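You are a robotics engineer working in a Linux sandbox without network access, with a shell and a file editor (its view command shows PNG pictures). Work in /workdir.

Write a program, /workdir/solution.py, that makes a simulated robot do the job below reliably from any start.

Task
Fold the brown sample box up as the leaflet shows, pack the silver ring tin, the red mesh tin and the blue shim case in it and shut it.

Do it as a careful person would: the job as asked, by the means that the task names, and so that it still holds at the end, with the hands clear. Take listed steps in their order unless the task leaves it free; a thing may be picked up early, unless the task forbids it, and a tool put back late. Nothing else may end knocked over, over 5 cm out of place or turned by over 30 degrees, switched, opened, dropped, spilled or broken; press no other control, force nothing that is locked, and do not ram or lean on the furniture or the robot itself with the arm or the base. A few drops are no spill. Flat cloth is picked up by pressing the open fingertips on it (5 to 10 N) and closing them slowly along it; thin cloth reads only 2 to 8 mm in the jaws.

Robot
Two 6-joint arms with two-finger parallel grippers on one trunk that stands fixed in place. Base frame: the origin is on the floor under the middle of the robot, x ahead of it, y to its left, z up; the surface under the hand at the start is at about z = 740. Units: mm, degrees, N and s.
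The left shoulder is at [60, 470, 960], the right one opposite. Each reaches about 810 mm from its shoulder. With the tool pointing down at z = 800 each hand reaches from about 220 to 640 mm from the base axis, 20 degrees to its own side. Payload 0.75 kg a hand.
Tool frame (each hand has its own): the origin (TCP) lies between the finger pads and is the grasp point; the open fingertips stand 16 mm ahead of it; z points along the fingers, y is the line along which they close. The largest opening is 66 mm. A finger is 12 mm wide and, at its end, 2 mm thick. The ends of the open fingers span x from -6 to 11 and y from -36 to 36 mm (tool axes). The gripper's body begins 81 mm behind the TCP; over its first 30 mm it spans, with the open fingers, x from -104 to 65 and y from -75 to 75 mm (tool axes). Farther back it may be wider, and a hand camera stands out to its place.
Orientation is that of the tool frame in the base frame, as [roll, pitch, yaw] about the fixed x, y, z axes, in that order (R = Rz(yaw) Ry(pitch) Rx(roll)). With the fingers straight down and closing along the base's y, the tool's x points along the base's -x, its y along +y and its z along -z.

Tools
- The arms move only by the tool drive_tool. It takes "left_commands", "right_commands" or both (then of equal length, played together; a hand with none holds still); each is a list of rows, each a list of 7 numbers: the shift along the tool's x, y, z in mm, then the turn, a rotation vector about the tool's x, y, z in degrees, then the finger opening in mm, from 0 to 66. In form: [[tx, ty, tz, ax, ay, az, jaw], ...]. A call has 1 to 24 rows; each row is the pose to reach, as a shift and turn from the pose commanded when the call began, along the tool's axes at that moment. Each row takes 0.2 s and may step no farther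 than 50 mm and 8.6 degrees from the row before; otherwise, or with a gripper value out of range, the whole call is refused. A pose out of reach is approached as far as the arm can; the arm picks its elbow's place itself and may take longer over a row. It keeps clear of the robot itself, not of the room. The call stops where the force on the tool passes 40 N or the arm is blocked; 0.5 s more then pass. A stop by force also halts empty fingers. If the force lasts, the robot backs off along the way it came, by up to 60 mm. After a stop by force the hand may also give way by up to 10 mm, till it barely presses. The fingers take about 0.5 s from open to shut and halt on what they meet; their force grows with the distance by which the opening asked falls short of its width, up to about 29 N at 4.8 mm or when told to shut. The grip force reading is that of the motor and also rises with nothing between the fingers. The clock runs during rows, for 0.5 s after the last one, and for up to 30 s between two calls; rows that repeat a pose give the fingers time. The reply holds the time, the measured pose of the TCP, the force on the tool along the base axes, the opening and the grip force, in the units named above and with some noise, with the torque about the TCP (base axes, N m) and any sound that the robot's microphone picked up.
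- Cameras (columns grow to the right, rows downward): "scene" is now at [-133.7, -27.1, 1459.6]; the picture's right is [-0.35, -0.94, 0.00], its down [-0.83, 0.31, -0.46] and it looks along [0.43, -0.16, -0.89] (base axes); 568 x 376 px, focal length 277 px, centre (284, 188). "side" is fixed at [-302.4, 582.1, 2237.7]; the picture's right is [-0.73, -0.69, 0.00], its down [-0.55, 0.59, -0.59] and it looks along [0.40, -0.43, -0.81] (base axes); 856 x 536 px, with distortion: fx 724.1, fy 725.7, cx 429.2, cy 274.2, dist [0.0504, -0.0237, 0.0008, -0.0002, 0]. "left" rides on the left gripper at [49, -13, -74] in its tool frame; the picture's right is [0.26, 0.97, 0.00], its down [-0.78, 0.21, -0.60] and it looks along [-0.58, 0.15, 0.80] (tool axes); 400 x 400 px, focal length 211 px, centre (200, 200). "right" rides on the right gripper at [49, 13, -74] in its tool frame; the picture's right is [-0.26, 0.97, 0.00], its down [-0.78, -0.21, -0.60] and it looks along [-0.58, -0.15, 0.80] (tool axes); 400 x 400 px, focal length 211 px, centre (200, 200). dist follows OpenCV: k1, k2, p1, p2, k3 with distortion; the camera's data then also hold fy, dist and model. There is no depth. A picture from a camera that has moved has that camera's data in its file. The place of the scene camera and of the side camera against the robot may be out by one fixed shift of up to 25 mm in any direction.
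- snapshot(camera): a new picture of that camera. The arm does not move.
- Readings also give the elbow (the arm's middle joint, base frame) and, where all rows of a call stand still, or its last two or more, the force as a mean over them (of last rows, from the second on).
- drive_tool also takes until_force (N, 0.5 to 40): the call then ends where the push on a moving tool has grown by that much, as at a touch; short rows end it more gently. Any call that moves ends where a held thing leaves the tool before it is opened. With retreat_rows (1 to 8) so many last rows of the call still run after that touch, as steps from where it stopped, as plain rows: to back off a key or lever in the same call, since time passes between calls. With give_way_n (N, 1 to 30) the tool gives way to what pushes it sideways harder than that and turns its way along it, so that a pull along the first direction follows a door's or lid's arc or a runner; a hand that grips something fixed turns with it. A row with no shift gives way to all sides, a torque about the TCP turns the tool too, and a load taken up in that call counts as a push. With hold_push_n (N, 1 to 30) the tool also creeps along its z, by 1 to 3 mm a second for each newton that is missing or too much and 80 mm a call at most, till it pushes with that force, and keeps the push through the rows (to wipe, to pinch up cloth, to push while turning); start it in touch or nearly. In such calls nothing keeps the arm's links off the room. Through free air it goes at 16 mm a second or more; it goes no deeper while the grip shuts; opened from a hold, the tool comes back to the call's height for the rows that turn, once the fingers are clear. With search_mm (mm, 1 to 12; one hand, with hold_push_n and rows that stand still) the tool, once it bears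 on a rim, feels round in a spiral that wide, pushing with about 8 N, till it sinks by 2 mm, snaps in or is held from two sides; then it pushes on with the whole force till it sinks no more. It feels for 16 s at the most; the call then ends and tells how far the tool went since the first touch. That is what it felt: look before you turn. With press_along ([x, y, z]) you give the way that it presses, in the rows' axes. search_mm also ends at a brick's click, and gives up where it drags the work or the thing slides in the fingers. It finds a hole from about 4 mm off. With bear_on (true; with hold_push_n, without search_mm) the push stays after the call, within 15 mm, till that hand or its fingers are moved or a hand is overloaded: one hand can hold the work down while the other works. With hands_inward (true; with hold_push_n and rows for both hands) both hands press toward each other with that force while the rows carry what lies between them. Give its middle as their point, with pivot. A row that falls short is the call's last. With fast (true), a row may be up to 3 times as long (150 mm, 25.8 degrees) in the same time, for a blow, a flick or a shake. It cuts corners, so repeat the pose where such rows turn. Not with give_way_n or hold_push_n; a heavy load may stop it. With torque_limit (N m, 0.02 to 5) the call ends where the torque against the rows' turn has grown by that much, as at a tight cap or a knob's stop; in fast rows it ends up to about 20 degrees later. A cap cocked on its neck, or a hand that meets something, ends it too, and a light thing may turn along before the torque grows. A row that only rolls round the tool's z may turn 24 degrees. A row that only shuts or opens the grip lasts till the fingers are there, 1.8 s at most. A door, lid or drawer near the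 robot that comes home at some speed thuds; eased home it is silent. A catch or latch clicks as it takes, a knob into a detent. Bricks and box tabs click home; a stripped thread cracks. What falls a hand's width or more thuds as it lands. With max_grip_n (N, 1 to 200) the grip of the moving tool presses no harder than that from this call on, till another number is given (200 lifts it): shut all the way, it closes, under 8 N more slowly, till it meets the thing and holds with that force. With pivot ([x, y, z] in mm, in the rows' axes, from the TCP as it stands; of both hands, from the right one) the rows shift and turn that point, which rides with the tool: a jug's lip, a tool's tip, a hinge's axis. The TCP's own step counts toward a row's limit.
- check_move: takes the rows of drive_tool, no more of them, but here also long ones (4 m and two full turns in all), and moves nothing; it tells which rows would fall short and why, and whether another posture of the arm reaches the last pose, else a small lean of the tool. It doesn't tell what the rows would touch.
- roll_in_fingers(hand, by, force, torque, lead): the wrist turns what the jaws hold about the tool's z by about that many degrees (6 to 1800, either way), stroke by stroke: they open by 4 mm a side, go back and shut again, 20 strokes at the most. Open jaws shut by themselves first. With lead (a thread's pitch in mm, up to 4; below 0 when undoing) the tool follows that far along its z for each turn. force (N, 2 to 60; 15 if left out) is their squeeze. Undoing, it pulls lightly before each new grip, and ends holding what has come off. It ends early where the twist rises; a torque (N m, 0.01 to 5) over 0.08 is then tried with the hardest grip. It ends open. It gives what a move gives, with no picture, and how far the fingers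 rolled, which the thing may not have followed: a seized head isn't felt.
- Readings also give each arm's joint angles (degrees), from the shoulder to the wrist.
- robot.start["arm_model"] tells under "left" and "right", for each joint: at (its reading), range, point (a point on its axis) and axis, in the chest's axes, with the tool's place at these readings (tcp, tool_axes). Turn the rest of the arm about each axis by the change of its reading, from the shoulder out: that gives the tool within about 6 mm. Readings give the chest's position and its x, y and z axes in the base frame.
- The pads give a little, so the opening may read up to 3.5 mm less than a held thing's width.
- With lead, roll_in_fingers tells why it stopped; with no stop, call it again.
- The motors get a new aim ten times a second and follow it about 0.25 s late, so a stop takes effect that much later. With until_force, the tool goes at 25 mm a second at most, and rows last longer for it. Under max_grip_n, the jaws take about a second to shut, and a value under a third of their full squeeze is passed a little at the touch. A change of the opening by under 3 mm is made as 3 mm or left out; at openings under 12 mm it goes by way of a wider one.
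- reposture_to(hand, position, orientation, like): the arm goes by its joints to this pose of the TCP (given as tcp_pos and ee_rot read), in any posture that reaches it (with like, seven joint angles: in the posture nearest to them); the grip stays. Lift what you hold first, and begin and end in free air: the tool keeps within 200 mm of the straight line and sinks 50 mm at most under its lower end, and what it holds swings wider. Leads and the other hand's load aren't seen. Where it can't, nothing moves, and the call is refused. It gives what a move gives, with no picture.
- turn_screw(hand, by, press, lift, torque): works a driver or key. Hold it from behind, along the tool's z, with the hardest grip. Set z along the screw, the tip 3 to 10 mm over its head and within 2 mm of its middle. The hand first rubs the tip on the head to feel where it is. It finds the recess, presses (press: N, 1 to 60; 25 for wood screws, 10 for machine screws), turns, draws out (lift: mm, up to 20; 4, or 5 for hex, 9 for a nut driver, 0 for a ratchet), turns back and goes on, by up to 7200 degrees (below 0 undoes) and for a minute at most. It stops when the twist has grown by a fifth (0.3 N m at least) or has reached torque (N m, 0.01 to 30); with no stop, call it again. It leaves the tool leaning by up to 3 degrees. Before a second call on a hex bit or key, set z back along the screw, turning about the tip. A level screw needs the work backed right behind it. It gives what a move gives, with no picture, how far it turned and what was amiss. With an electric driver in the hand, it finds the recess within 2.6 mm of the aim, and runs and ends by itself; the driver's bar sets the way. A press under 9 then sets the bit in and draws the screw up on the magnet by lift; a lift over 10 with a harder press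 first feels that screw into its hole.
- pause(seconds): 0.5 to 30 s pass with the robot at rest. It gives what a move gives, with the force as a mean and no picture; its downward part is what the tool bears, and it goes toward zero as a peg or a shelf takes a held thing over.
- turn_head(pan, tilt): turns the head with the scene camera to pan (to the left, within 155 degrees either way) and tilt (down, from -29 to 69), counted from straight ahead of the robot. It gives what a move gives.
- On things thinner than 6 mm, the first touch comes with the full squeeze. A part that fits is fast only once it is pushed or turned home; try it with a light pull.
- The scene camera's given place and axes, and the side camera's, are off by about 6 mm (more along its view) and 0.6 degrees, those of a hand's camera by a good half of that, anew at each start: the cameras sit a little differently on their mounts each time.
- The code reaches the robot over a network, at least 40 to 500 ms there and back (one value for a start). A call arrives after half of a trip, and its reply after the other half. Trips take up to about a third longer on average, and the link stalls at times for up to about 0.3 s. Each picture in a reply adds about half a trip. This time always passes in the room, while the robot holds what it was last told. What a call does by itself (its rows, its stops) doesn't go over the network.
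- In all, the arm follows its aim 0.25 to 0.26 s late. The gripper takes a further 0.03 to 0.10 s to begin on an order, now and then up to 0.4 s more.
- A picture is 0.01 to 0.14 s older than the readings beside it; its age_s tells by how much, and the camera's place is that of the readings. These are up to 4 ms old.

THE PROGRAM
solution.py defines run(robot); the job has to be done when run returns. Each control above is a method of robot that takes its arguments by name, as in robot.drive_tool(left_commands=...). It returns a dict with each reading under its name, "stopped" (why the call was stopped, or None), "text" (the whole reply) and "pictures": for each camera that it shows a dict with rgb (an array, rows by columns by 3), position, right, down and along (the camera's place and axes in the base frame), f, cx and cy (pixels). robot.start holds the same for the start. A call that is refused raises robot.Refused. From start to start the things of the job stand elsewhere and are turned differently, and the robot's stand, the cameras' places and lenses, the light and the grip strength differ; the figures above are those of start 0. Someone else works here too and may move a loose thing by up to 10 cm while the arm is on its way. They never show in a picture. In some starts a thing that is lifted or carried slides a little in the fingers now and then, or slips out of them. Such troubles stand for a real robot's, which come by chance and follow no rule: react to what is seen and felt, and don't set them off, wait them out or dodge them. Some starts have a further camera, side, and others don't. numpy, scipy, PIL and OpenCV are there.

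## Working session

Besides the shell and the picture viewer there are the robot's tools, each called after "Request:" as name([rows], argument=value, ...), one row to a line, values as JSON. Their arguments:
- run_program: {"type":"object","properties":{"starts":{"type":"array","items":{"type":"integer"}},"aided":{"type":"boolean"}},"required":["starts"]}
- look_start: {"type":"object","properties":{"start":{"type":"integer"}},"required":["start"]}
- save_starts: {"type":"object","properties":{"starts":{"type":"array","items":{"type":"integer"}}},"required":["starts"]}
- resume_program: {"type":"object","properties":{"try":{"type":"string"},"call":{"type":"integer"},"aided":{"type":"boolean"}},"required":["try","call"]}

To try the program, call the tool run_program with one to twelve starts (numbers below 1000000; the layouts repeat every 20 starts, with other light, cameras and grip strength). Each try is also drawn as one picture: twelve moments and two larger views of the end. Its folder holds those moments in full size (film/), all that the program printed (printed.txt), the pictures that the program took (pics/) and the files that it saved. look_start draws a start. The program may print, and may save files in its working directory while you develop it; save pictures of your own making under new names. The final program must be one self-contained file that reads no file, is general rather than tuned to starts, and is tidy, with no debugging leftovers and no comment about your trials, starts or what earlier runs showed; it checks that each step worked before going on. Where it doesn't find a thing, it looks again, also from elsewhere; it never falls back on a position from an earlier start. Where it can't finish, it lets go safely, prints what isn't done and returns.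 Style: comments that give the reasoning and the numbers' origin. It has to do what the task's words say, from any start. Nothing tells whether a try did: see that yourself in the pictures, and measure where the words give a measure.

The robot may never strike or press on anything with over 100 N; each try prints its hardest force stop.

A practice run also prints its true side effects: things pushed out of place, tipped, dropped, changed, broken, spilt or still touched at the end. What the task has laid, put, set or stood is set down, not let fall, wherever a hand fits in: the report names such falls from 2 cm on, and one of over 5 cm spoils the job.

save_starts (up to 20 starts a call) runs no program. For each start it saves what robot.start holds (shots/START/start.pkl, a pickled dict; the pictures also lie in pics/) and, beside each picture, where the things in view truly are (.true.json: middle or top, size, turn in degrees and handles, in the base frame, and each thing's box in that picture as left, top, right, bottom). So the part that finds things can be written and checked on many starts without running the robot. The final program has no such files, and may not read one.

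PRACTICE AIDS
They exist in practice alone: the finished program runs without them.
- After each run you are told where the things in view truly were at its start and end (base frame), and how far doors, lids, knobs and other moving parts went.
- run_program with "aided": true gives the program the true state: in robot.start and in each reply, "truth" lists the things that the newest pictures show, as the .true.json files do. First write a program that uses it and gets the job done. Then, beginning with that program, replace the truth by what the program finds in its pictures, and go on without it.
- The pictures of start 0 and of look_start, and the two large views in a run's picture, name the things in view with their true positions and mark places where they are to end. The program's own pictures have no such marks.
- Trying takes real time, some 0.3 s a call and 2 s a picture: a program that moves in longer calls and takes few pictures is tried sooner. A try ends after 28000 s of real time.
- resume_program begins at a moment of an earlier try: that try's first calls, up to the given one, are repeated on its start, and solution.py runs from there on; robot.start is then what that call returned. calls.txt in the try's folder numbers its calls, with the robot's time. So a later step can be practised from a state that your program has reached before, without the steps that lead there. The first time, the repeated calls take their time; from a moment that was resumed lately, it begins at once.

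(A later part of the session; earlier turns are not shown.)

View /workdir/pics/m1.png

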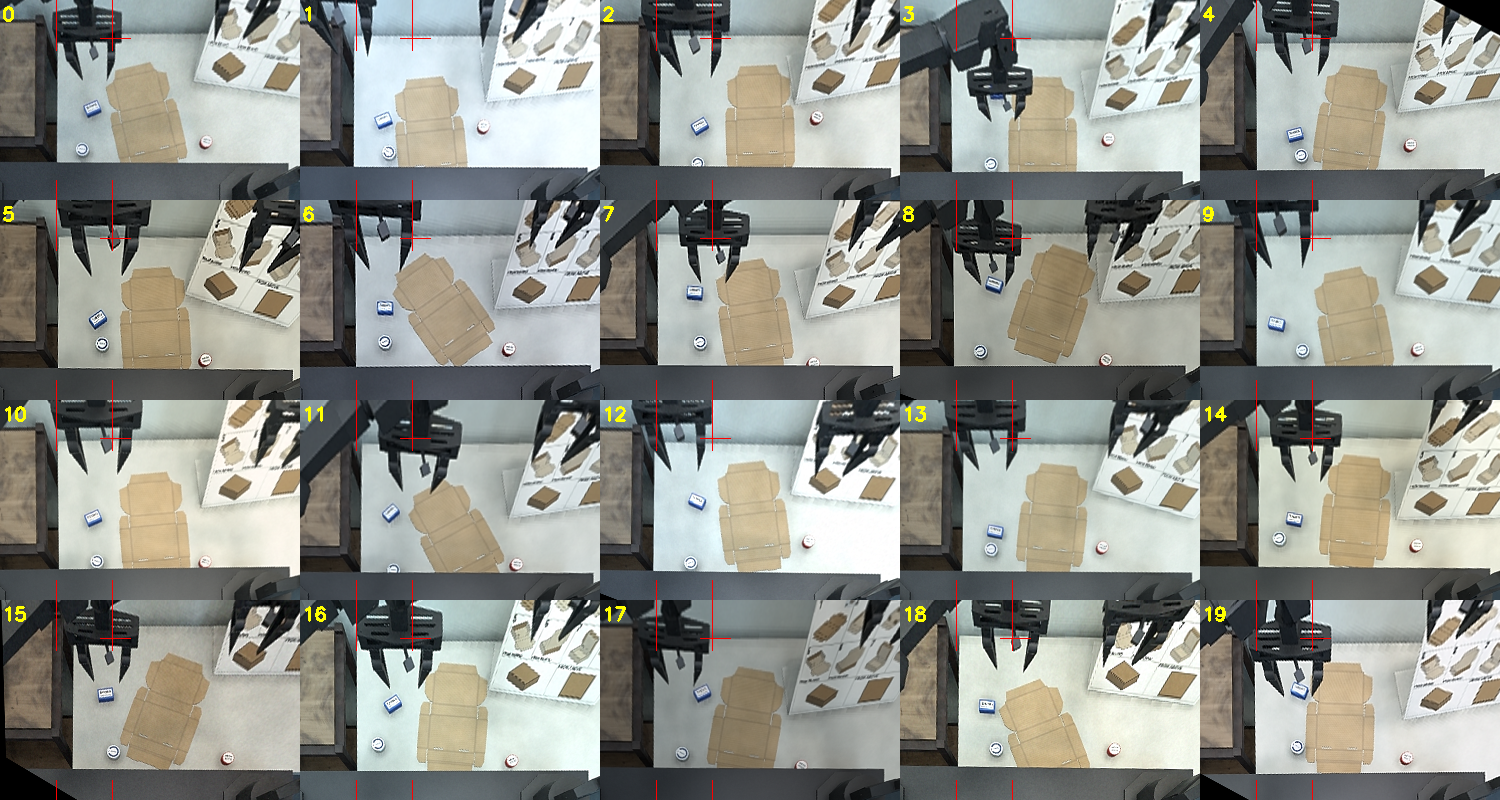

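```bash
cd /workdir && for d in runs/059_start[1256] runs/060_start{8,9,10} runs/062_*; do echo "== $d"; awk '/###### 17 /,0' $d/log.txt | grep -E "(lower|tuck|homed|pressed|off) l |saved" | sed -E 's/ (front|inner|lbe|lfe|rbe|rfe|ls|rs|top)=[0-9]+\??//g; s/tip \[[^]]*\] //; s/jaw [0-9.]+ //; s/F \[[^]]*\] //' | cut -c1-140; done; cat dev/d1.py
```

```text
== runs/059_start1
[476] lower l err [ 0.2  2.8 -4.1] T[299, -11, 741] 10 t0 back=91? flap=76 lw=97 lid=68 rw=98
[480] === saved backstop call 480 t 1575.0 T[298, -11, 741] 10 t0 back=91 flap=76 lw=97 lid=69 rw=98?
[481] tuck l err [ 2.1  3.6 -4.4] T[292, -11, 741] 9 t0 back=88 flap=122 lw=97 lid=70 rw=98
[485] homed l err [ 3.1  4.3 -4.3] T[291, -10, 742] 9 t0 back=86 flap=122 lw=97 lid=72 rw=98
[486] tuck l err [8.  1.8 2.1] T[291, -11, 741] 10 t0 back=86 flap=126 lw=97 lid=79 rw=98?
[490] homed l err [ 6.4  3.2 -1.5] T[291, -10, 741] 10 t0 back=87 flap=126 lw=96 lid=81 rw=98?
[491] pressed l err [ 3.5  4.  -0.5] T[291, -12, 741] 10 t0 back=90 flap=88 lw=96 lid=93 rw=98?
[494] off l err [-0.8  1.6 -3.1] T[291, -12, 741] 10 t0 back=87 flap=88 lw=96 lid=91 rw=98?
[501] === saved s17 call 501 t 1633.6 T[291, -12, 741] 10 t0 back=87 flap=88 lw=96 lid=91 rw=98
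== runs/059_start2
[481] lower l err [-0.2  2.5 -3. ] T[299, -5, 741] 12 t0 back=91? flap=74 lw=96 lid=67 rw=103
[485] === saved backstop call 485 t 1440.3 T[297, -5, 741] 11 t0 back=91 flap=73 lw=96 lid=68 rw=103?
[486] tuck l err [ 0.2  1.8 -3.2] T[294, -7, 741] 11 t0 back=88 flap=120 lw=96 lid=70 rw=103
[490] homed l err [ 1.8  1.4 -3.5] T[292, -7, 741] 11 t0 back=87 flap=121 lw=96 lid=70 rw=103
[491] tuck l err [9.1 1.5 2.6] T[292, -7, 741] 11 t0 back=85 flap=128 lw=96? lid=78 rw=103
[495] homed l err [ 6.8  2.2 -0.5] T[292, -7, 741] 11 t0 back=87 flap=128 lw=96? lid=78 rw=103
[496] pressed l err [ 3.3  3.3 -0.7] T[289, -8, 741] 11 t0 back=91 flap=88 lw=96 lid=92 rw=103?
[499] off l err [-0.1  1.5 -3.9] T[289, -9, 741] 11 t0 back=87 flap=88 lw=96 lid=92 rw=103?
[506] === saved s17 call 506 t 1489.7 T[289, -9, 741] 11 t0 back=87 flap=88 lw=96 lid=92 rw=103
== runs/059_start5
[487] lower l err [-0.7  1.  -3.9] T[302, -9, 741] 11 t0 back=91? flap=72 lw=95 lid=68 rw=103
[491] === saved backstop call 491 t 1395.7 T[302, -9, 741] 11 t0 back=91 flap=72 lw=95 lid=68 rw=103?
[492] tuck l err [-0.3  1.5 -3.7] T[296, -11, 741] 10 t0 back=88 flap=119 lw=95 lid=71 rw=103
[496] homed l err [ 2.4  3.2 -4.4] T[296, -10, 741] 10 t0 back=86 flap=121 lw=95 lid=71 rw=103
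[497] tuck l err [8.5 2.  2.1] T[296, -10, 741] 10 t0 back=86 flap=128 lw=95 lid=79 rw=103?
[501] homed l err [ 6.7  2.6 -1.2] T[296, -10, 741] 10 t0 back=86 flap=127 lw=95 lid=80 rw=103?
[502] pressed l err [ 4.4  2.6 -0.8] T[294, -11, 741] 10 t0 back=90 flap=88 lw=95 lid=92 rw=103?
[505] off l err [-1.5  0.9 -4.9] T[294, -12, 741] 10 t0 back=87 flap=87 lw=95 lid=92 rw=103?
[512] === saved s17 call 512 t 1444.4 T[294, -12, 741] 10 t0 back=87 flap=87 lw=95 lid=92 rw=103
== runs/059_start6
[488] lower l err [-3.6  0.4 -4.2] T[295, -2, 741] 11 t0 back=91? flap=84 lw=96 lid=68 rw=96
[492] === saved backstop call 492 t 1372.9 T[295, -2, 741] 11 t0 back=90 flap=83 lw=96 lid=69 rw=96?
[493] tuck l err [-0.4  2.4 -4.5] T[292, -2, 741] 10 t0 back=89 flap=119 lw=96 lid=71 rw=96
[497] homed l err [ 1.7  3.1 -4.4] T[291, 0, 741] 11 t0 back=87 flap=119 lw=96 lid=72 rw=96
[498] tuck l err [5.2 1.7 0.6] T[291, -1, 741] 11 t0 back=86 flap=122 lw=96? lid=80 rw=96
[502] homed l err [ 3.5  2.1 -2. ] T[291, -1, 741] 11 t0 back=87 flap=121 lw=96 lid=81 rw=96?
[503] pressed l err [ 2.7  2.5 -0.3] T[288, -2, 741] 11 t0 back=91 flap=88 lw=96 lid=92 rw=96?
[506] off l err [-0.2 -0.7 -4.5] T[288, -3, 741] 11 t0 back=87 flap=88 lw=96? lid=91 rw=96
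[513] === saved s17 call 513 t 1420.1 T[288, -3, 741] 11 t0 back=87 flap=88 lw=96 lid=91 rw=96
== runs/060_start8
[523] lower l err [-1.   1.4 -2.7] T[301, -9, 741] 10 t0 back=91? flap=75 lw=91 lid=67 rw=94
[526] === saved backstop call 526 t 1545.1 T[301, -9, 741] 10 t0 back=91 flap=75 lw=91 lid=68 rw=94?
[527] tuck l err [ 5.4  2.6 -3.4] T[299, -9, 741] 9 t0 back=90 flap=115 lw=91 lid=67 rw=94
[531] homed l err [ 6.4  3.4 -3.9] T[298, -9, 741] 9 t0 back=90 flap=117 lw=91 lid=66 rw=94
[532] tuck l err [8.3 2.6 0.1] T[298, -9, 741] 9 t0 back=90 flap=118 lw=91 lid=76 rw=94?
[536] homed l err [ 7.   2.7 -1.6] T[298, -9, 741] 9 t0 back=91 flap=116 lw=91 lid=77 rw=94?
[537] pressed l err [ 2.7  3.  -1.2] T[297, -10, 741] 9 t0 back=90 flap=88 lw=91 lid=92 rw=94?
[540] off l err [ 0.2  0.1 -2.6] T[297, -10, 741] 9 t0 back=87 flap=87 lw=91 lid=92 rw=94?
[549] === saved s17 call 549 t 1599.9 T[297, -10, 741] 9 t0 back=87 flap=87 lw=91 lid=92 rw=94
== runs/060_start9
[537] lower l err [-0.8  1.7 -1.6] T[295, 1, 741] 12 t0 back=91? flap=72 lw=102 lid=66 rw=103
[541] === saved backstop call 541 t 1563.8 T[294, 1, 741] 12 t0 back=91 flap=72 lw=102 lid=67 rw=103?
[542] tuck l err [ 6.3  3.  -0.8] T[291, 1, 741] 11 t0 back=90 flap=122 lw=102 lid=63 rw=103
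[546] homed l err [ 6.7  3.  -1.1] T[290, 1, 741] 11 t0 back=89 flap=122 lw=102 lid=64 rw=103
[547] tuck l err [8.6 2.7 0.3] T[290, 0, 741] 11 t0 back=86 flap=120 lw=102 lid=79 rw=103?
[551] homed l err [ 6.   2.7 -0.9] T[290, 0, 741] 11 t0 back=89 flap=119 lw=102 lid=77 rw=103?
[552] pressed l err [ 1.   4.  -0.7] T[290, 0, 741] 11 t0 back=90 flap=88 lw=102 lid=92 rw=103?
[555] off l err [-1.2 -1.4  0.3] T[290, 0, 741] 11 t0 back=87 flap=87 lw=101? lid=92 rw=103
[564] === saved s17 call 564 t 1617.7 T[290, 0, 741] 11 t0 back=87 flap=87 lw=101 lid=92 rw=103
== runs/060_start10
[499] lower l err [-0.2  1.2 -1.1] T[303, -2, 741] 12 t0 back=91? flap=77 lw=95 lid=66 rw=95
[503] === saved backstop call 503 t 1527.7 T[303, -2, 741] 12 t0 back=91 flap=77 lw=95 lid=67 rw=95?
[504] tuck l err [ 6.2  2.8 -2. ] T[301, -2, 741] 11 t0 back=90 flap=119 lw=95 lid=67 rw=95
[508] homed l err [ 6.   2.7 -2.4] T[301, -2, 741] 11 t0 back=90 flap=119 lw=95 lid=66 rw=95
[509] tuck l err [8.2 1.7 1.2] T[300, -3, 741] 11 t0 back=89 flap=119 lw=95 lid=77 rw=95?
[513] homed l err [ 5.9  2.1 -1.6] T[300, -3, 741] 11 t0 back=90 flap=117 lw=95 lid=77 rw=95?
[514] pressed l err [ 5.4  2.7 -0.9] T[300, -3, 741] 11 t0 back=91 flap=88 lw=95 lid=92 rw=95?
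[517] off l err [-1.1 -0.1 -2.4] T[299, -3, 741] 11 t0 back=87 flap=88 lw=95? lid=91 rw=95
[526] === saved s17 call 526 t 1586.7 T[299, -3, 741] 11 t0 back=87 flap=88 lw=95 lid=91 rw=95
== runs/062_start11
[460] lower l err [-2.2  1.7  0.3] T[298, -3, 741] 11 t0 back=91? flap=69 lw=94 lid=65 rw=95
[464] === saved backstop call 464 t 1405.0 T[298, -3, 741] 11 t0 back=91 flap=68 lw=94 lid=67 rw=95?
[465] tuck l err [4.5 2.2 0.5] T[297, -3, 741] 11 t0 back=90 flap=112 lw=94 lid=66 rw=95
[469] homed l err [ 1.6  1.6 -1.1] T[297, -3, 741] 11 t0 back=90 flap=106 lw=94 lid=67 rw=95
[470] tuck l err [ 3.   1.1 -0.6] T[297, -3, 741] 11 t0 back=89 flap=106 lw=94 lid=79 rw=95?
[474] homed l err [ 0.8  1.6 -3. ] T[297, -3, 741] 11 t0 back=90 flap=104 lw=94 lid=79 rw=95?
[475] pressed l err [ 1.7  4.3 -1.4] T[297, -3, 741] 11 t0 back=90 flap=87 lw=94 lid=93 rw=95?
[478] off l err [ 1.5 -0.8 -2.4] T[297, -4, 741] 10 t0 back=87 flap=86 lw=94 lid=94 rw=95?
[485] === saved s17 call 485 t 1458.4 T[297, -4, 741] 10 t0 back=87 flap=86 lw=94 lid=94 rw=95
== runs/062_start12
[498] lower l err [-1.9  1.8 -1.5] T[304, 1, 741] 10 t0 back=91? flap=76 lw=99 lid=66 rw=91
[502] === saved backstop call 502 t 1469.8 T[304, 1, 741] 10 t0 back=91 flap=76 lw=99 lid=67 rw=91?
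[503] tuck l err [ 2.8  3.  -2. ] T[301, 2, 741] 9 t0 back=90 flap=116 lw=99 lid=67 rw=91
[507] homed l err [ 2.6  2.5 -3. ] T[300, 1, 741] 9 t0 back=90 flap=114 lw=99 lid=66 rw=91
[508] tuck l err [4.2 2.  0.6] T[300, 1, 741] 9 t0 back=89 flap=115 lw=99 lid=76 rw=91?
[512] homed l err [ 3.2  2.2 -1.6] T[300, 1, 741] 9 t0 back=90 flap=114 lw=99 lid=77 rw=91?
[513] pressed l err [ 3.1  4.3 -1.2] T[299, 1, 741] 9 t0 back=90 flap=88 lw=99 lid=92 rw=91?
[516] off l err [ 1.4 -0.4 -1. ] T[299, 0, 741] 9 t0 back=87 flap=86 lw=99 lid=93 rw=91?
[523] === saved s17 call 523 t 1520.3 T[299, 0, 741] 9 t0 back=87 flap=86 lw=99 lid=93 rw=91
== runs/062_start13
[470] lower l err [ 0.1  0.5 -2. ] T[294, -5, 741] 10 t0 back=91? flap=66 lw=95 lid=67 rw=97
[474] === saved backstop call 474 t 1355.9 T[294, -5, 741] 10 t0 back=91 flap=66 lw=95 lid=68 rw=97?
[475] tuck l err [ 3.4  1.7 -0.6] T[293, -5, 741] 10 t0 back=90 flap=107 lw=95 lid=67 rw=97
[477] homed l err [ 2.7  1.3 -1.1] T[292, -5, 741] 10 t0 back=90 flap=107 lw=95 lid=67 rw=97
[478] tuck l err [ 2.5  2.5 -0.5] T[292, -5, 741] 9 t0 back=90 flap=105 lw=95 lid=78 rw=97?
[482] homed l err [ 1.9  3.1 -2.7] T[292, -4, 741] 9 t0 back=90 flap=103 lw=95 lid=79 rw=97?
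[483] pressed l err [ 2.7  3.9 -1. ] T[291, -5, 741] 9 t0 back=90 flap=87 lw=95 lid=93 rw=97?
[486] off l err [-0.5  0.7 -1.5] T[291, -5, 741] 9 t0 back=87 flap=85 lw=95 lid=95 rw=97?
[493] === saved s17 call 493 t 1406.2 T[291, -5, 741] 9 t0 back=87 flap=85 lw=95 lid=95 rw=97
== runs/062_start14
[460] lower l err [-3.   1.5 -1.6] T[291, -5, 741] 11 t0 back=91? flap=75 lw=94 lid=67 rw=99
[464] === saved backstop call 464 t 1488.4 T[291, -5, 741] 11 t0 back=90 flap=75 lw=94 lid=67 rw=99?
[465] tuck l err [ 1.4  2.2 -1.8] T[288, -5, 741] 10 t0 back=90 flap=116 lw=94 lid=67 rw=99
[469] homed l err [ 1.9  2.4 -2.4] T[288, -5, 741] 10 t0 back=88 flap=115 lw=94 lid=69 rw=99
[470] tuck l err [2.6 2.1 0.2] T[288, -5, 741] 10 t0 back=88 flap=112 lw=94 lid=79 rw=99?
[474] homed l err [ 2.2  2.5 -1.9] T[288, -4, 741] 10 t0 back=88 flap=112 lw=94 lid=81 rw=99?
[475] pressed l err [ 2.9  3.9 -0.7] T[287, -5, 741] 10 t0 back=90 flap=88 lw=94 lid=93 rw=99?
[478] off l err [ 0.5 -0.4 -0.8] T[287, -6, 741] 10 t0 back=87 flap=86 lw=94? lid=93 rw=99
[485] === saved s17 call 485 t 1545.2 T[287, -6, 741] 10 t0 back=87 flap=86 lw=94 lid=93 rw=99
== runs/062_start15
[580] lower l err [-1.5  1.3 -1.9] T[302, -4, 741] 10 t0 back=91? flap=63 lw=92 lid=66 rw=93
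[583] === saved backstop call 583 t 1874.2 T[302, -4, 741] 10 t0 back=91 flap=63 lw=92 lid=67 rw=93?
[584] tuck l err [ 1.   1.5 -1.8] T[299, -4, 741] 10 t0 back=90 flap=106 lw=92 lid=67 rw=93
[588] homed l err [ 1.1  1.7 -2. ] T[299, -4, 741] 10 t0 back=90 flap=106 lw=92 lid=68 rw=93
[589] tuck l err [ 1.1  2.5 -2. ] T[299, -4, 741] 10 t0 back=89 flap=100 lw=92 lid=80 rw=93?
[593] homed l err [ 1.6  2.7 -2.7] T[299, -4, 741] 9 t0 back=88 flap=99 lw=92 lid=81 rw=93?
[594] pressed l err [ 3.5  3.2 -1.2] T[297, -4, 741] 9 t0 back=88 flap=85 lw=92 lid=94 rw=93?
[597] off l err [ 0.5 -0.6 -1.5] T[297, -5, 741] 9 t0 back=88 flap=84 lw=92? lid=95 rw=93
[604] === saved s17 call 604 t 1931.4 T[297, -5, 741] 9 t0 back=88 flap=84? lw=92 lid=95 rw=93
== runs/062_start4
[458] lower l err [-1.2  1.  -1.5] T[299, 1, 741] 10 t0 back=91? flap=71 lw=94 lid=67 rw=96
[461] === saved backstop call 461 t 1529.8 T[299, 1, 741] 10 t0 back=91 flap=71 lw=94 lid=68 rw=96?
[462] tuck l err [ 5.3  2.  -1. ] T[298, 0, 741] 10 t0 back=90 flap=111 lw=94 lid=66 rw=96
[466] homed l err [ 2.   2.1 -2.4] T[297, 1, 741] 9 t0 back=90 flap=105 lw=94 lid=67 rw=96
[467] tuck l err [ 4.2  2.6 -0.9] T[298, 1, 741] 9 t0 back=89 flap=102 lw=94 lid=79 rw=96?
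[471] homed l err [ 2.8  3.6 -2.4] T[298, 1, 741] 9 t0 back=90 flap=101 lw=94 lid=79 rw=96?
[472] pressed l err [ 2.2  4.4 -1.3] T[295, 1, 741] 9 t0 back=91 flap=88 lw=94 lid=92 rw=96?
[475] off l err [ 0.4 -0.7 -3. ] T[295, 0, 741] 9 t0 back=87 flap=86 lw=94? lid=93 rw=96
[482] === saved s17 call 482 t 1589.0 T[295, 0, 741] 9 t0 back=87 flap=86 lw=94 lid=93 rw=96
"""dry run of whole job over layouts"""
from dry import *
def layout(k):
    T={}
    for f in glob.glob(f'shots/{k}/pics/*.true.json'):
        for t in json.load(open(f))['things']: T[t['name']]=t
    return T
def setup(k):
    j=fresh();T=layout(k);b=T['brown sample box'];j.box=Box(*b['centre'][:2],b['yaw']+90)
    for it in j.items:
        t=T.get(it.name)
        it.place=vec(*t['centre'][:2],t['yaw']+90) if t else vec(290,-400,0)
        it.search=(lambda it:lambda p,c,h,f=0:(it.place.copy(),1.0))(it)
    j.survey=lambda w:None;j.gauge=lambda p,r:None
    old=j.rig.play
    def play(paths,**o):
        old(paths,**o);f=sys._getframe(2)
        if f.f_code.co_name=='take': f.f_locals['arm'].opening=f.f_locals['item'].width
        if f.f_code.co_name=='click_home': j.rig.clicks+=1
    j.rig.play=play
    for a in j.rig.arms: a.aim=j.home(a);a.joints=a.read=a.reading_for(a.aim);a.commanded=a.command_for(a.aim)
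    return j
if __name__=='__main__':
    a,b=map(int,sys.argv[1:3])
    sol.note=lambda *a:print('  ',*a) if a[0] in("choose","travel") and '-v' in sys.argv else None
    for k in [int(x) for x in sys.argv[3:] if x!='-v']:
        j=setup(k);t=time.time();print('LAYOUT',k,j.box.place,[i.place.round() for i in j.items])
        for name,step,*args in j.steps()[a:b+1]:
            if '-v' in sys.argv: print(name)
            try: step(*args)
            except Trouble as e: print('  FAIL',name,e);break
        print('  ->',[i.place.round() for i in j.items],round(time.time()-t));report()
```

```bash
cd /workdir && awk '/###### 13 /,/###### 14 /' runs/062_start15/log.txt | sed -E 's/ (front|inner|lbe|lfe|rbe|rfe|ls|rs|top)=[0-9]+\??//g' | cut -c1-200; cat dev/dry.py 2>/dev/null | head -80; diff <(sed -n '/def shut(self)/,$p' backup/src_058/68_lid.py) <(sed -n '/def shut(self)/,$p' src/68_lid.py)
```

```text
[497] ###### 13 the back wall
[499] locate [1.  1.4 0.1] [300.8  -8.9   9.6] 0.99 112 T[304, -8, 741] 9 t0 back=16 flap=60? lw=92? rw=93
[503] fork (1, 36)
[503] travel raise_back 1 32.24
[505] under l tip [188.8  50.9  35.5] err [0.6 0.2 0.9] F [-7.1  5.7  2.8] jaw 65.9 T[305, -7, 742] 10 t0 back=16 flap=60 lw=92 rw=93?
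[506] raised l tip [ 24.2  83.4 109.6] err [-3.9  0.9 -1.9] F [ 5.7 -5.7 -3.4] jaw 65.9 T[302, -5, 742] 11 t1 back=16? flap=60 lw=92 lid=8 rw=93
[508] released l tip [153.7  94.  142.3] err [ 0.  -0.2 -0.6] F [ 6.4 -6.2 -3.6] jaw 65.9 T[302, -5, 742] 11 t0 back=16? flap=60 lw=92 rw=93?
[511] travel look_from 2 50
[513] locate [-3.4  3.5  0.9] [297.4  -5.4  10.5] 0.95 94 T[302, -5, 741] 11 t0 back=46 flap=60 lw=92 rw=93
[513] gauge {'back': (47, 46, 45.8)} 
[513] locate [-0.1  0.  -0.1] [297.3  -5.3  10.5] 0.92 90 T[302, -5, 741] 11 t0 back=46 flap=60 lw=92 rw=93
[513] === saved s13 call 513 t 1706.3 T[302, -5, 741] 11 t0 back=46 flap=60 lw=92 rw=93
[513] ###### 14 packing the silver ring tin
"""dry run with ideal kinematics: reach and clearances"""
from util import *
import harness
sol.save=lambda n:None;sol.note=lambda *a:print(*a) if a[0]=="choose" else None;sol.show=lambda *a:None;sol.ang=lambda:''
LOG={}
def where():
    f=sys._getframe(2);n=[]
    while f:
        if f.f_code.co_filename.endswith('sol.py') and f.f_code.co_name not in('move','play','<dictcomp>'): n.append(f.f_code.co_name+(':'+f.f_locals['name'] if isinstance(f.f_locals.get('name'),str) and f.f_code.co_name not in('measure',) else ''))
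        f=f.f_back
    return ">".join(n[::-1][:4])
def fore(a):
    L=a.forward(a.inverse(a.aim.p,a.aim.axes))[2];f=np.linspace(L[2][0],L[3][0],14)
    return np.vstack([f+30*d for d in(X,-X,Y,-Y,Z,-Z)])
def make(j):
    rig=j.rig
    def play(paths,**o):
        w=where();ob=cKDTree(j.obstacles())
        for k in range(max(map(len,paths.values()))):
            for arm,p in paths.items():
                new=p[min(k,len(p)-1)];a,b=arm.commanded;arm.aim=new;c,d=arm.commanded=arm.command_for(new)
                if np.linalg.norm(c-a)>50 or np.linalg.norm(to_rotvec(b.T@d))>8.6: print('STEP',w,np.linalg.norm(c-a),np.linalg.norm(to_rotvec(b.T@d)))
                arm.read=arm.joints;arm.opening=new.jaw
            H=[np.vstack([hand_points(a.aim),fore(a)]) for a in rig.arms];hh=gap(*H)
            for arm in paths:
                body=arm.aim.p+BODY@arm.aim.axes.T
                room=arm.room(arm.aim)
                v=vec(arm.spare(arm.aim),hh,ob.query(body)[0].min(),body[:,2].min()-TABLE,room);key=w+' '+arm.name[0]
                LOG[key]=np.minimum(LOG.get(key,v),v)
    rig.pin=lambda a,p:setattr(a,"pinned",True);[setattr(a,"pinned",True) for a in rig.arms];rig.play=play;rig.pause=lambda s:None;rig.reply={"right_grip_force":0};rig.picture=lambda a:None;j.locate=lambda p:True
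def report(all=False):
    print('spare, hand-hand, body-things, body-table, room')
    for k,v in LOG.items():
        if all or v[0]<3 or v[1]<30 or v[2]<18 or v[3]<25 or v[4]<10: print(k.ljust(70),v.round())
    LOG.clear()
def fresh(run='runs/013_start0'):
    j=state(run,'calibrate');k=Job.__new__(Job);rig=j.rig
    R=sol.Rig;sol.Rig=lambda r:rig;k.__init__(None);sol.Rig=R;k.box=j.box;rig.clicks=0;make(k);return k
def verbose(): sol.debug=lambda o,m,path,f:print('   ',o,round(m),np.min([f(p) for p in path[::-3]+path[:1]],0).round())
def verbose():
    def dbg(o,m,path,f):
        arm=sys._getframe(1).f_locals['arm'];q=np.array([arm.reading_for(p) for p in path])
        print('   ',o,round(m),np.min([f(p) for p in path[::-3]+path[:1]],0).round(),q.min(0)[1:].round(),q.max(0)[1:].round())
    sol.debug=dbg
def verbose(fn=None):
    def dbg(o,m,path,f):
        if not path or (fn and sys._getframe(2).f_code.co_name!=fn): return
        arm=sys._getframe(1).f_locals['arm'];q=np.array([arm.reading_for(p) for p in path])
        if m>0: print('   ',str(o).replace('np.float64','').replace('array',''),round(m),np.min([f(p) for p in path[::-3]+path[:1]],0).round(),q.min(0)[1:].round(),q.max(0)[1:].round())
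    sol.debug=dbg
3c3,5
<         self.measure(self.left, {"back": (25, 90)}, 70, 0, 240)
---
>         self.measure(self.left, {"back": (25, 95), "lid": (0, 95)}, 70, 0, 240, 0)
>         if self.box.angles["lid"] > 25:
>             raise Trouble("the lid has sprung open")
34c36
<             rig.play({arm: path, holder: [stop.but(force=-0.7 * (pose.force @ backward) * backward) for pose in path]})
---
>             rig.play({arm: path, holder: [stop.but(force=-0.6 * (pose.force @ backward) * backward) for pose in path]})
41c43
<         rig.play({arm: path, holder: [stop.but(force=-0.7 * (pose.force @ backward) * backward) for pose in path]})
---
>         rig.play({arm: path, holder: [stop.but(force=-0.6 * (pose.force @ backward) * backward) for pose in path]})
51c53
<         self.measure(arm, {"back": (60, 95), "lid": (30, 95)}, 0, 60, 220)
---
>         self.measure(arm, {"back": (35, 95), "lid": (30, 95)}, 0, 60, 220)
```

```bash
cd /workdir && cat src/40_vision.py src/50_items.py; cat dev/ed.py; grep -n "PLACE\|SIDINGS\|room_margin" src/*.py | cut -c1-150
```

```text
# ---------------------------------------------------------------- seeing

class Camera:
    """A pinhole camera; the columns of `axes` are right, down and along."""

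    def __init__(self, position, axes, lens=(211.0, 200.0, 200.0)):
        self.position, self.axes, self.lens = position, axes, lens

    def depth(self, points):
        return (points - self.position) @ self.axes[:, 2]

    def project(self, points):
        p = (points - self.position) @ self.axes
        return p[..., :2] / np.maximum(p[..., 2:], 1.0) * self.lens[0] + self.lens[1:]

    def in_front(self, polygon, near=15.0):
        """The part of a polygon that lies in front of the camera."""
        kept, depth = [], self.depth(polygon) - near
        for a, b, da, db in zip(polygon, np.roll(polygon, -1, 0), depth, np.roll(depth, -1)):
            if da > 0:
                kept.append(a)
            if da * db < 0:
                kept.append(a + (b - a) * da / (da - db))
        return np.array(kept)

    def moved(self, change):
        """Shifted (mm) and turned (degrees) along the room's axes."""
        return Camera(self.position + change[:3], from_rotvec(change[3:]) @ self.axes, self.lens)

    def normals(self, points, tangents):
        """Pixels of edge points, and the picture's unit normals to the edge there."""
        pixels = self.project(points)
        t = self.project(points + 0.1 * tangents) - pixels
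        return pixels, unit(np.stack([-t[:, 1], t[:, 0]], 1) + 1e-12)


class Picture:
    """A picture with its camera and the colour measures that the searches use."""

    def __init__(self, rgb, camera, hands=()):
        self.rgb, self.camera, self.hands = np.asarray(rgb, np.float32), camera, hands
        self.light = self.rgb.mean(2)
        # Card is the only large thing with much more red than blue, in sun or shade.
        self.brown = (self.rgb[..., 0] - self.rgb[..., 2]) / (3 * self.light + 30)
        # The robot and its fingers are nearly black.
        self.dark = 0.42 * np.percentile(self.light, 92)

    def robot(self):
        """Mask of the dark pixels where the hands should show; shadows can be as dark."""
        near = np.zeros(self.light.shape, np.uint8)
        for hand in self.hands:
            for part in (finger_points(hand, [1]), finger_points(hand, [-1]), hand.p + BODY @ hand.axes.T):
                part = part[self.camera.depth(part) > 12]
                if len(part) > 2:
                    cv2.fillConvexPoly(near, cv2.convexHull(np.int32(self.camera.project(part))), 1)
        dark = cv2.dilate(near, np.ones((21, 21))) * (self.light < self.dark)
        return cv2.dilate(dark, np.ones((7, 7))) > 0

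    def plan(self, image, centre, half, pitch, height):
        """The image seen from straight above on a level plane: rows along x, columns
        along y. What the picture does not show is NaN."""
        x, y = (np.arange(-int(h / pitch), int(h / pitch) + 1) * pitch + c for c, h in zip(centre, half))
        points = np.stack(np.broadcast_arrays(x[:, None], y[None, :], height), -1)
        return sample(image, self.camera.project(points)), x, y


def sample(image, pixels):
    return map_coordinates(image, [pixels[..., 1] - 0.5, pixels[..., 0] - 0.5], order=1, cval=np.nan)


def strongest_drop(image, pixels, normals, reach):
    """Along each normal: where the image falls most steeply, and by how much over 3 px."""
    places = np.arange(-reach - 2, reach + 2.01, 0.5)
    line = sample(image, pixels[:, None] + places[None, :, None] * normals[:, None])
    drop = np.nan_to_num(line[:, :-8] + line[:, 2:-6] - line[:, 6:-2] - line[:, 8:]) / 2
    best = drop.argmax(1)
    inner = np.clip(best, 1, drop.shape[1] - 2)
    a, b, c = (drop[np.arange(len(best)), inner + k] for k in (-1, 0, 1))
    shift = places[4:-4][inner] + 0.25 * (a - c) / np.minimum(a - 2 * b + c, -1e-6)
    return pixels + shift[:, None] * normals, np.where(best == inner, b, 0)


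def cauchy(scale, priors):
    """Robust weights for edge residuals; the last `priors` residuals keep their weight."""
    def weights(error):
        w = 1 / (1 + (error / scale) ** 2)
        w[-priors:] = 1
        return w
    return weights


def search_blank(picture, box, reach, yaws):
    """Coarse search for the box round its believed place: the best match of its
    silhouette with the brown of the picture. Gives the place and the match (1 is perfect)."""
    pitch, half = 3.0, 330.0
    brown, x, y = picture.plan(picture.brown, box.place[:2], (half + reach,) * 2, pitch, TABLE + CARD)
    light = picture.plan(picture.light, box.place[:2], (half + reach,) * 2, pitch, TABLE + CARD)[0]
    seen = np.nan_to_num(light) > picture.dark
    near = seen & (np.hypot(x[:, None] - box.place[0] - 50, y[None, :] - box.place[1]) < 260 + reach / 2)
    if near.sum() < 300:
        return box.place, 0.0
    low, high = np.percentile(brown[near], (12, 93))
    card = np.where(seen, np.clip((2 * brown - low - high) / max(high - low, 0.06) * 2, -1, 1), 0).astype(np.float32)
    size = 2 * int(half / pitch) + 1
    above = Camera(vec(0, 0, TABLE + 1e5), np.array([[0, 1, 0], [1, 0, 0], [0, 0, -1.0]]),
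                   (1e5 / pitch, size / 2, size / 2))
    best = (-1.0, box.place)
    for yaw in yaws:
        inside = np.float32(box.but((0, 0, yaw)).cover(above, (size, size)))
        border = cv2.dilate(inside, np.ones((17, 17))) - inside
        match = cv2.matchTemplate(card, inside - 1.5 * border, cv2.TM_CCORR)
        shown = cv2.matchTemplate(np.float32(seen), inside + 1.5 * border, cv2.TM_CCORR)
        match /= shown + 0.1 * inside.sum()
        i, j = np.unravel_index(match.argmax(), match.shape)
        best = max(best, (match[i, j], vec(x[i + size // 2], y[j + size // 2], yaw)), key=lambda b: b[0])
    return best[1], best[0]


class Outline:
    """The box's silhouette against the bench, as expected and as found in one picture."""

    def __init__(self, picture, camera, box, reach):
        points, tangents, outward, normal = box.rims()
        pixels, normals = camera.normals(points, tangents)
        normals *= np.sign(((camera.project(points + 0.1 * outward) - pixels) * normals).sum(1))[:, None]
        # Of the card's two faces, the one that shows farther out makes the silhouette.
        self.face = CARD / 2 * np.sign(((camera.project(points + 0.1 * normal) - pixels) * normals).sum(1))
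        pixels = camera.project(points + self.face[:, None] * normal)
        cover = box.cover(camera, picture.light.shape).astype(np.float32)
        free = np.all([sample(cover, pixels + d * normals) < 0.5 for d in (2.5, 5)], 0)
        expected = free & (camera.depth(points) > 25) & (sample(picture.light, pixels + 3 * normals) > picture.dark)
        found, drop = strongest_drop(picture.brown, pixels, normals, reach)
        self.good = expected & (drop > 0.035) & (sample(picture.light, found + 3 * normals) > picture.dark)
        self.expected, self.found, self.normals = expected, found[self.good], normals[self.good]

    def error(self, camera, box):
        points, _, _, normal = box.rims()[:, self.good]
        pixels = camera.project(points + self.face[self.good, None] * normal)
        return ((pixels - self.found) * self.normals).sum(1)


def fit_camera(picture, camera, box, reaches):
    """The camera's pose from a box that is known. Also gives the covariance of that
    pose and the number of outline points that agree with it to a pixel."""
    change, spread = np.zeros(6), vec(15, 15, 15, 4, 4, 4)
    for reach in reaches:
        outline = Outline(picture, camera.moved(change), box, reach)
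        if outline.good.sum() < 20:
            return camera, None, 0
        change, information = gauss_newton(
            lambda c: np.r_[outline.error(camera.moved(c), box), c / spread], change, 3, cauchy(max(reach / 5, 0.6), 6))
    camera = camera.moved(change)
    return camera, np.linalg.inv(information), int((np.abs(outline.error(camera, box)) < 1).sum())


def fit_place(picture, box, reaches=(12, 7, 4, 3)):
    """The box's place, and the angles of its raised panels, from one calibrated picture.
    Also gives the share of the expected outline that agrees, and that in points."""
    raised = [name for name, angle in box.angles.items() if abs(angle) > 5]
    spread = np.r_[15, 15, 5, np.full(len(raised), 2.0)]

    def changed(c):
        return box.but(box.place + c[:3], **{name: box.angles[name] + d for name, d in zip(raised, c[3:])})
    change = np.zeros(len(spread))
    for reach in reaches:
        outline = Outline(picture, picture.camera, changed(change), reach)
        if outline.good.sum() < 15:
            return box, 0.0, 0
        change, _ = gauss_newton(lambda c: np.r_[outline.error(picture.camera, changed(c)), c / spread],
                                 change, 2, cauchy(max(reach / 5, 1.0), len(spread)))
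    agreeing = int((np.abs(outline.error(picture.camera, changed(change))) < 2).sum())
    return changed(change), agreeing / outline.expected.sum(), agreeing


class Evidence:
    """What a hand's picture says for or against a state of the box: its edges, of light
    and of colour, and where it shows card. `box` need be only roughly right."""

    def __init__(self, picture, box):
        self.camera, self.size = picture.camera, picture.light.shape[0]
        layers = [cv2.GaussianBlur(layer, (0, 0), 1.1) for layer in (np.log(picture.light + 15), 4 * picture.brown)]
        self.slopes = np.stack([np.stack(np.gradient(layer)[::-1], -1) for layer in layers], -2)
        self.open = ~picture.robot()
        self.faint = 0.02 + 1.5 * np.median(np.linalg.norm(self.slopes[self.open], axis=(1, 2)))
        covered, bright = box.cover(self.camera, self.open.shape) > 0, picture.light > 1.5 * picture.dark
        card = np.percentile(picture.brown[covered & self.open], 70) if (covered & self.open).any() else 0.15
        bench = np.percentile(picture.brown[bright], 15)
        self.card = np.clip((picture.brown - bench) / max(card - bench, 0.08) * 4 - 2, -1, 1) * self.open

    def edges(self, box):
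        """For each rim point of the box: how far the picture speaks for it (to 0.65) or
        against it (to -0.35); 0 if it is not in view."""
        points, tangents, outward, normal = box.rims()
        across = np.cross(unit(points - self.camera.position), tangents)
        # Of the card's two faces, the one that shows farther out makes the contour.
        face = np.sign((across * outward).sum(1) * (across * normal).sum(1))
        pixels, normals = self.camera.normals(points + 0.4 * CARD * face[:, None] * normal, tangents)
        column, row = np.clip(pixels, 0, self.size - 1).astype(int).T
        depth = self.camera.depth(points)
        seen = (depth > 25) & (np.abs(pixels - self.size / 2).max(1) < self.size / 2 - 3) & self.open[row, column]
        seen[seen] = ~box.hides(self.camera.position, points[seen])
        slopes = self.slopes[row[seen], column[seen]]
        along = (np.einsum("nij,nj->ni", slopes, normals[seen]) ** 2).sum(1)
        strength = along / (0.6 * along + 0.4 * (slopes ** 2).sum((1, 2)) + self.faint ** 2)
        # Rim points that fall together in the picture share the credit for an edge.
        crowd = np.exp(-cdist(pixels[seen], pixels[seen], "sqeuclidean") / 18).sum(1)
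        score = np.zeros(len(points))
        score[seen] = (strength - 0.35) * 1.5 / crowd
        return score

    def support(self, box):
        return self.edges(box).sum() + 0.03 * self.card[box.cover(self.camera, self.open.shape) > 0].sum()

    def best(self, boxes):
        return max(boxes, key=self.support)


def fit_angles(picture, box, ranges):
    """The angles of some creases, each sought within its (low, high), with the box's place
    refined along with them. Creases in a chain are tried in every combination."""
    evidence = Evidence(picture, box)
    for name, (low, high) in ranges.items():
        for child in (other for other in ranges if PANELS[other].parent == name):
            box = evidence.best(box.but(**{name: a, child: b}) for a in np.arange(low, high + 1, 5.0)
                                for b in np.arange(ranges[child][0], ranges[child][1] + 1, 6.0))
        box = evidence.best(box.but(**{name: a}) for a in np.arange(low, high + 1, 2.5))
    for step in (1.5, 1, 0.6):
        for way in np.diag((1, 1, 0.4)):
            box = evidence.best(box.but(box.place + d * step * way) for d in (0, -1, 1))
        for name, limits in ranges.items():
            box = evidence.best(box.but(**{name: np.clip(box.angles[name] + d * step, *limits)})
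                                for d in (0, -1, 1, -2, 2))
    return box


def finger_edges(jaw):
    """Three straight silhouette edges of each finger (tool axes; measured in the hand
    pictures), as points with tangents that keep the finger on one side."""
    points, tangents = [], []
    for a, b, places in ((vec(8.47, 0, TIP), vec(-1.57, 0, TIP), np.linspace(0.25, 0.75, 6)),
                         (vec(-1.57, 0, TIP), vec(-17.23, 4.16, -30), np.linspace(0.08, 0.9, 14)),
                         (vec(15.72, 16.89, -20), vec(8.47, 1, TIP), np.linspace(0.1, 0.92, 14))):
        for s in (1, -1):
            points += [(a + (b - a) * f + Y * jaw / 2) * (1, s, 1) for f in places]
            tangents += [s * unit(b - a) * (1, s, 1)] * len(places)
    return np.array(points), np.array(tangents)


MOUNT_SPREAD = vec(3.3, 3.3, 3.3, 0.3, 0.3, 0.3)     # a good half of 6 mm and 0.6 degrees


def fit_mount(arm, shots):
    """How the camera sits on the hand, from the fingers in (picture, opening) pairs."""
    hand, mount = Pose(np.zeros(3), np.eye(3)), np.zeros(6)
    for reach in (18, 10, 6, 3, 3):
        edges = []
        for picture, jaw in shots:
            points, tangents = finger_edges(jaw)
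            pixels, normals = arm.camera(hand, mount).normals(points, tangents)
            found, rise = strongest_drop(-picture.light, pixels, normals, reach)
            good = (rise > 25) & (sample(picture.light, found - 3 * normals) < picture.dark)
            edges.append((points[good], found[good], normals[good]))
        points, found, normals = map(np.vstack, zip(*edges))

        def residuals(m):
            return np.r_[((arm.camera(hand, m).project(points) - found) * normals).sum(1), m / MOUNT_SPREAD]
        mount, _ = gauss_newton(residuals, mount, 3, cauchy(max(reach / 4, 0.6), 6))
    if (np.abs(residuals(mount)[:-6]) < 0.7).sum() < 40:
        raise Trouble(f"the {arm.name} camera does not show its fingers clearly")
    return mount


def fit_offsets(arms, views, place):
    """Both arms' joint offsets and the blank's place, from the camera poses measured
    against the blank: (arm, joint readings, blank's place used, camera, covariance)."""
    play = np.diag(vec(0.5, 0.5, 0.5, 0.15, 0.15, 0.15) ** 2)       # backlash in the joints
    spread = np.tile(vec(2, 1.5, 1.5, 4, 4, 4), 2)
    whitening = [np.linalg.inv(np.linalg.cholesky(view[4] + play)) for view in views]

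    def residuals(x):
        errors = []
        for (arm, read, used, camera, _), white in zip(views, whitening):
            model = arm.camera(arm.true_pose(read, x[:12].reshape(2, 6)[arms.index(arm)]))
            back = turn(Z, used[2] - x[14])
            position = back @ (model.position - vec(*x[12:14], 0)) + vec(*used[:2], 0)
            errors.append(white @ np.r_[position - camera.position, to_rotvec(back @ model.axes @ camera.axes.T)])
        return np.r_[np.concatenate(errors), x[:12] / spread, (x[12:] - place) / (25, 25, 5)]
    x, _ = gauss_newton(residuals, np.r_[arms[0].offset, arms[1].offset, place], 4, cauchy(3.0, 15))
    arms[0].offset, arms[1].offset = x[:6], x[6:12]
    return x[12:], np.abs(residuals(x)[:-15]).reshape(-1, 6).max(1)


# ---------------------------------------------------------------- the things to pack

THICK = 18.0        # all three are this high
SEEN = 0.25         # a true match scores 0.75 or more from near by, a false one under 0.15


class Item:
    """A thing to pack, known by the coloured band on its top. `band` holds that band's
    inner and outer radius, or for the oblong case its inner and outer half sizes;
    `berth` is its place in the box."""

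    def __init__(self, name, colour, width, length, band, berth):
        self.name, self.colour, self.width, self.length = name, colour, width, length
        self.band, self.berth = band, berth
        self.round = width == length
        self.wide = min(width + 16, OPEN)       # the opening with which to go down round it
        self.white_rim = self.round and band[1] < width / 2 - 3
        self.place = None           # x, y and the heading across its width
        self.floor = TABLE

    def centre(self):
        return vec(*self.place[:2], self.floor + THICK / 2)

    def points(self, place=None):
        """Points over its top and foot."""
        x, y, yaw = self.place if place is None else place
        a, b = (g.ravel() for g in np.meshgrid(np.linspace(-1, 1, 9), np.linspace(-1, 1, 9)))
        if self.round:
            shrink = np.maximum(abs(a), abs(b)) / np.maximum(np.hypot(a, b), 1e-9)
            a, b = a * shrink, b * shrink
        flat = np.stack([a * self.width / 2, b * self.length / 2, 0 * a], 1) @ turn(Z, yaw).T
        return np.vstack([flat + vec(x, y, self.floor + h) for h in (0, THICK / 2, THICK)])

    def pattern(self, pitch, yaw):
        """Kernel that gives the band's mean less that of the white top beside it."""
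        steps = np.arange(-int(38 / pitch), int(38 / pitch) + 1) * pitch
        x, y = steps[:, None], steps[None, :]
        a, b = abs(x * cos(yaw) + y * sin(yaw)), abs(y * cos(yaw) - x * sin(yaw))

        def within(size):
            beyond = np.hypot(a, b) - size if self.round else np.maximum(a - size[0], b - size[1])
            return np.clip(0.5 - beyond / pitch, 0, 1)
        band = within(self.band[1]) - within(self.band[0])
        white = within(self.band[0]) - within(np.subtract(self.band[0], 6))
        if self.white_rim:
            white = white + within(self.width / 2 - 1) - within(self.band[1])
        return np.float32(band / band.sum() - white / white.sum())

    def match(self, picture, tint, centre, half, pitch, yaws, floor):
        """Pattern match over a window of the plane of the item's top: the map of the
        best score, of the heading that gave it, and the map's x and y."""
        plan, x, y = picture.plan(tint, centre, np.add(half, 38), pitch, floor + THICK)
        yaws = np.zeros(1) if self.round else yaws
        scores = np.array([cv2.matchTemplate(np.float32(np.nan_to_num(plan)), self.pattern(pitch, yaw), cv2.TM_CCORR)
                           for yaw in yaws])
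        margin = int(38 / pitch)
        return scores.max(0), yaws[scores.argmax(0)], x[margin:-margin], y[margin:-margin]

    def all_round(self, picture, tint, place, floor):
        """Contrast of the band that two thirds of its way round reach (the ring tin's
        band has a gap); this tells one blue thing from the other."""
        ways = np.array([level(a) for a in range(0, 360, 10)])

        def round_at(size):
            reach = size if self.round else 1 / (np.abs(ways[:, :2]) / size).max(1, keepdims=True)
            points = (ways * reach) @ turn(Z, place[2]).T + vec(*place[:2], floor + THICK)
            return np.nan_to_num(sample(tint, picture.camera.project(points)))
        beside = round_at(np.subtract(self.band[0], 3.5))
        if self.white_rim:
            beside = np.maximum(beside, round_at(self.band[1] + 3.5))
        return np.percentile(round_at(np.mean(self.band, 0)) - beside, 35)

    def search(self, picture, centre, half, floor=TABLE):
        """The item's place within a window, and how well it matches there."""
        red, green, blue = np.moveaxis(picture.rgb, 2, 0)
        # Taking off a share of green-against-blue keeps the brown card from counting as red.
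        tint = blue - red if self.colour == "blue" else red - green - 0.7 * np.abs(green - blue)
        tint = tint / (3 * picture.light + 30)
        neutral = np.median(tint[picture.light >= np.percentile(picture.light, 85)])
        tint = np.clip((tint - neutral) / 0.2, 0, 1)
        coarse, yaws, x, y = self.match(picture, tint, centre, half, 1.5, np.arange(-90, 90, 7.5), floor)
        found = []
        for _ in range(4):
            i, j = np.unravel_index(coarse.argmax(), coarse.shape)
            fine, fine_yaws, fine_x, fine_y = self.match(picture, tint, (x[i], y[j]), (3, 3), 0.5,
                                                         yaws[i, j] + np.arange(-6, 6.1, 1), floor)
            k = np.unravel_index(fine.argmax(), fine.shape)
            place = vec(fine_x[k[0]], fine_y[k[1]], fine_yaws[k])
            found.append((place, self.all_round(picture, tint, place, floor)))
            coarse[np.hypot(x[:, None] - x[i], y[None, :] - y[j]) < 15] = -1
        return max(found, key=lambda f: f[1])


def sub(path, old, new, count=1):
    path='/workdir/src/'+path if '/' not in path else path
    s=open(path).read()
    assert s.count(old)>=1, (path, old[:60])
    assert count!=1 or s.count(old)==1, (path, 'multiple', old[:60])
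    open(path,'w').write(s.replace(old,new))
def method(path, name, new):
    """replace a whole method/function (with decorator) by new text"""
    import re
    path='/workdir/src/'+path if '/' not in path else path
    L=open(path).read().split('\n')
    idx=[i for i,l in enumerate(L) if re.match(r'(    )?def '+name+r'\(',l)]
    assert len(idx)==1,(name,idx)
    i=idx[0];ind=len(L[i])-len(L[i].lstrip());k=i+1
    while k<len(L) and (not L[k].strip() or len(L[k])-len(L[k].lstrip())>ind): k+=1
    while not L[k-1].strip(): k-=1
    if L[i-1].strip().startswith('@'): i-=1
    new=new.strip('\n').split('\n') if new.strip() else []
    if not new and k<len(L) and not L[k].strip(): k+=1
    open(path,'w').write('\n'.join(L[:i]+new+L[k:]))
src/20_arm.py:88:        return min(room_margin(self.bulk(pose)), plate_margin(hand_points(read)) - 5)
src/20_arm.py:186:def room_margin(points):
src/60_job.py:4:FOLDING_PLACE = vec(394, -47, -1)
src/60_job.py:5:FRONT_PLACE = vec(443, -42, 19)
src/60_job.py:6:FLAP_PLACE = vec(315, -180, 50)
src/60_job.py:7:LID_PLACE = vec(304, -10, 10)
src/60_job.py:8:LEFT_SIDINGS = vec(248, 156, 90), vec(330, 153, 0)
src/60_job.py:9:RIGHT_SIDINGS = vec(280, -370, 0), vec(270, -440, 0)
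src/62_items.py:198:            (flat, flat.place, FOLDING_PLACE), (flat, FOLDING_PLACE, FRONT_PLACE), (tray, FRONT_PLACE, FLAP_PLACE),
src/62_items.py:199:            (tray, FLAP_PLACE, LID_PLACE)) for place in np.linspace(a, b, 6)[1:]])
src/62_items.py:206:                sidings = LEFT_SIDINGS if arm is self.left else RIGHT_SIDINGS
src/64_hold.py:103:        self.slide(FOLDING_PLACE, ((-45, 70), (-20, 112), (30, 70), (45, 112)),
src/64_hold.py:108:        self.slide(FRONT_PLACE, ((35, 40), (15, 40)), ((-135, -50), (-95, -50)))
src/68_lid.py:49:        self.drag(FLAP_PLACE)
src/68_lid.py:120:        self.fold_tab(arm, f"{arm.name} wing", FLAP_PLACE if arm is self.left else LID_PLACE, (0,),
src/68_lid.py:124:        self.fold_tab(self.left, "flap", FLAP_PLACE, (30, 10), ((185, -30), (175, -35)), [(75, 9), (102, 4.5)], 1, 44)
src/68_lid.py:127:        self.drag(LID_PLACE)
```

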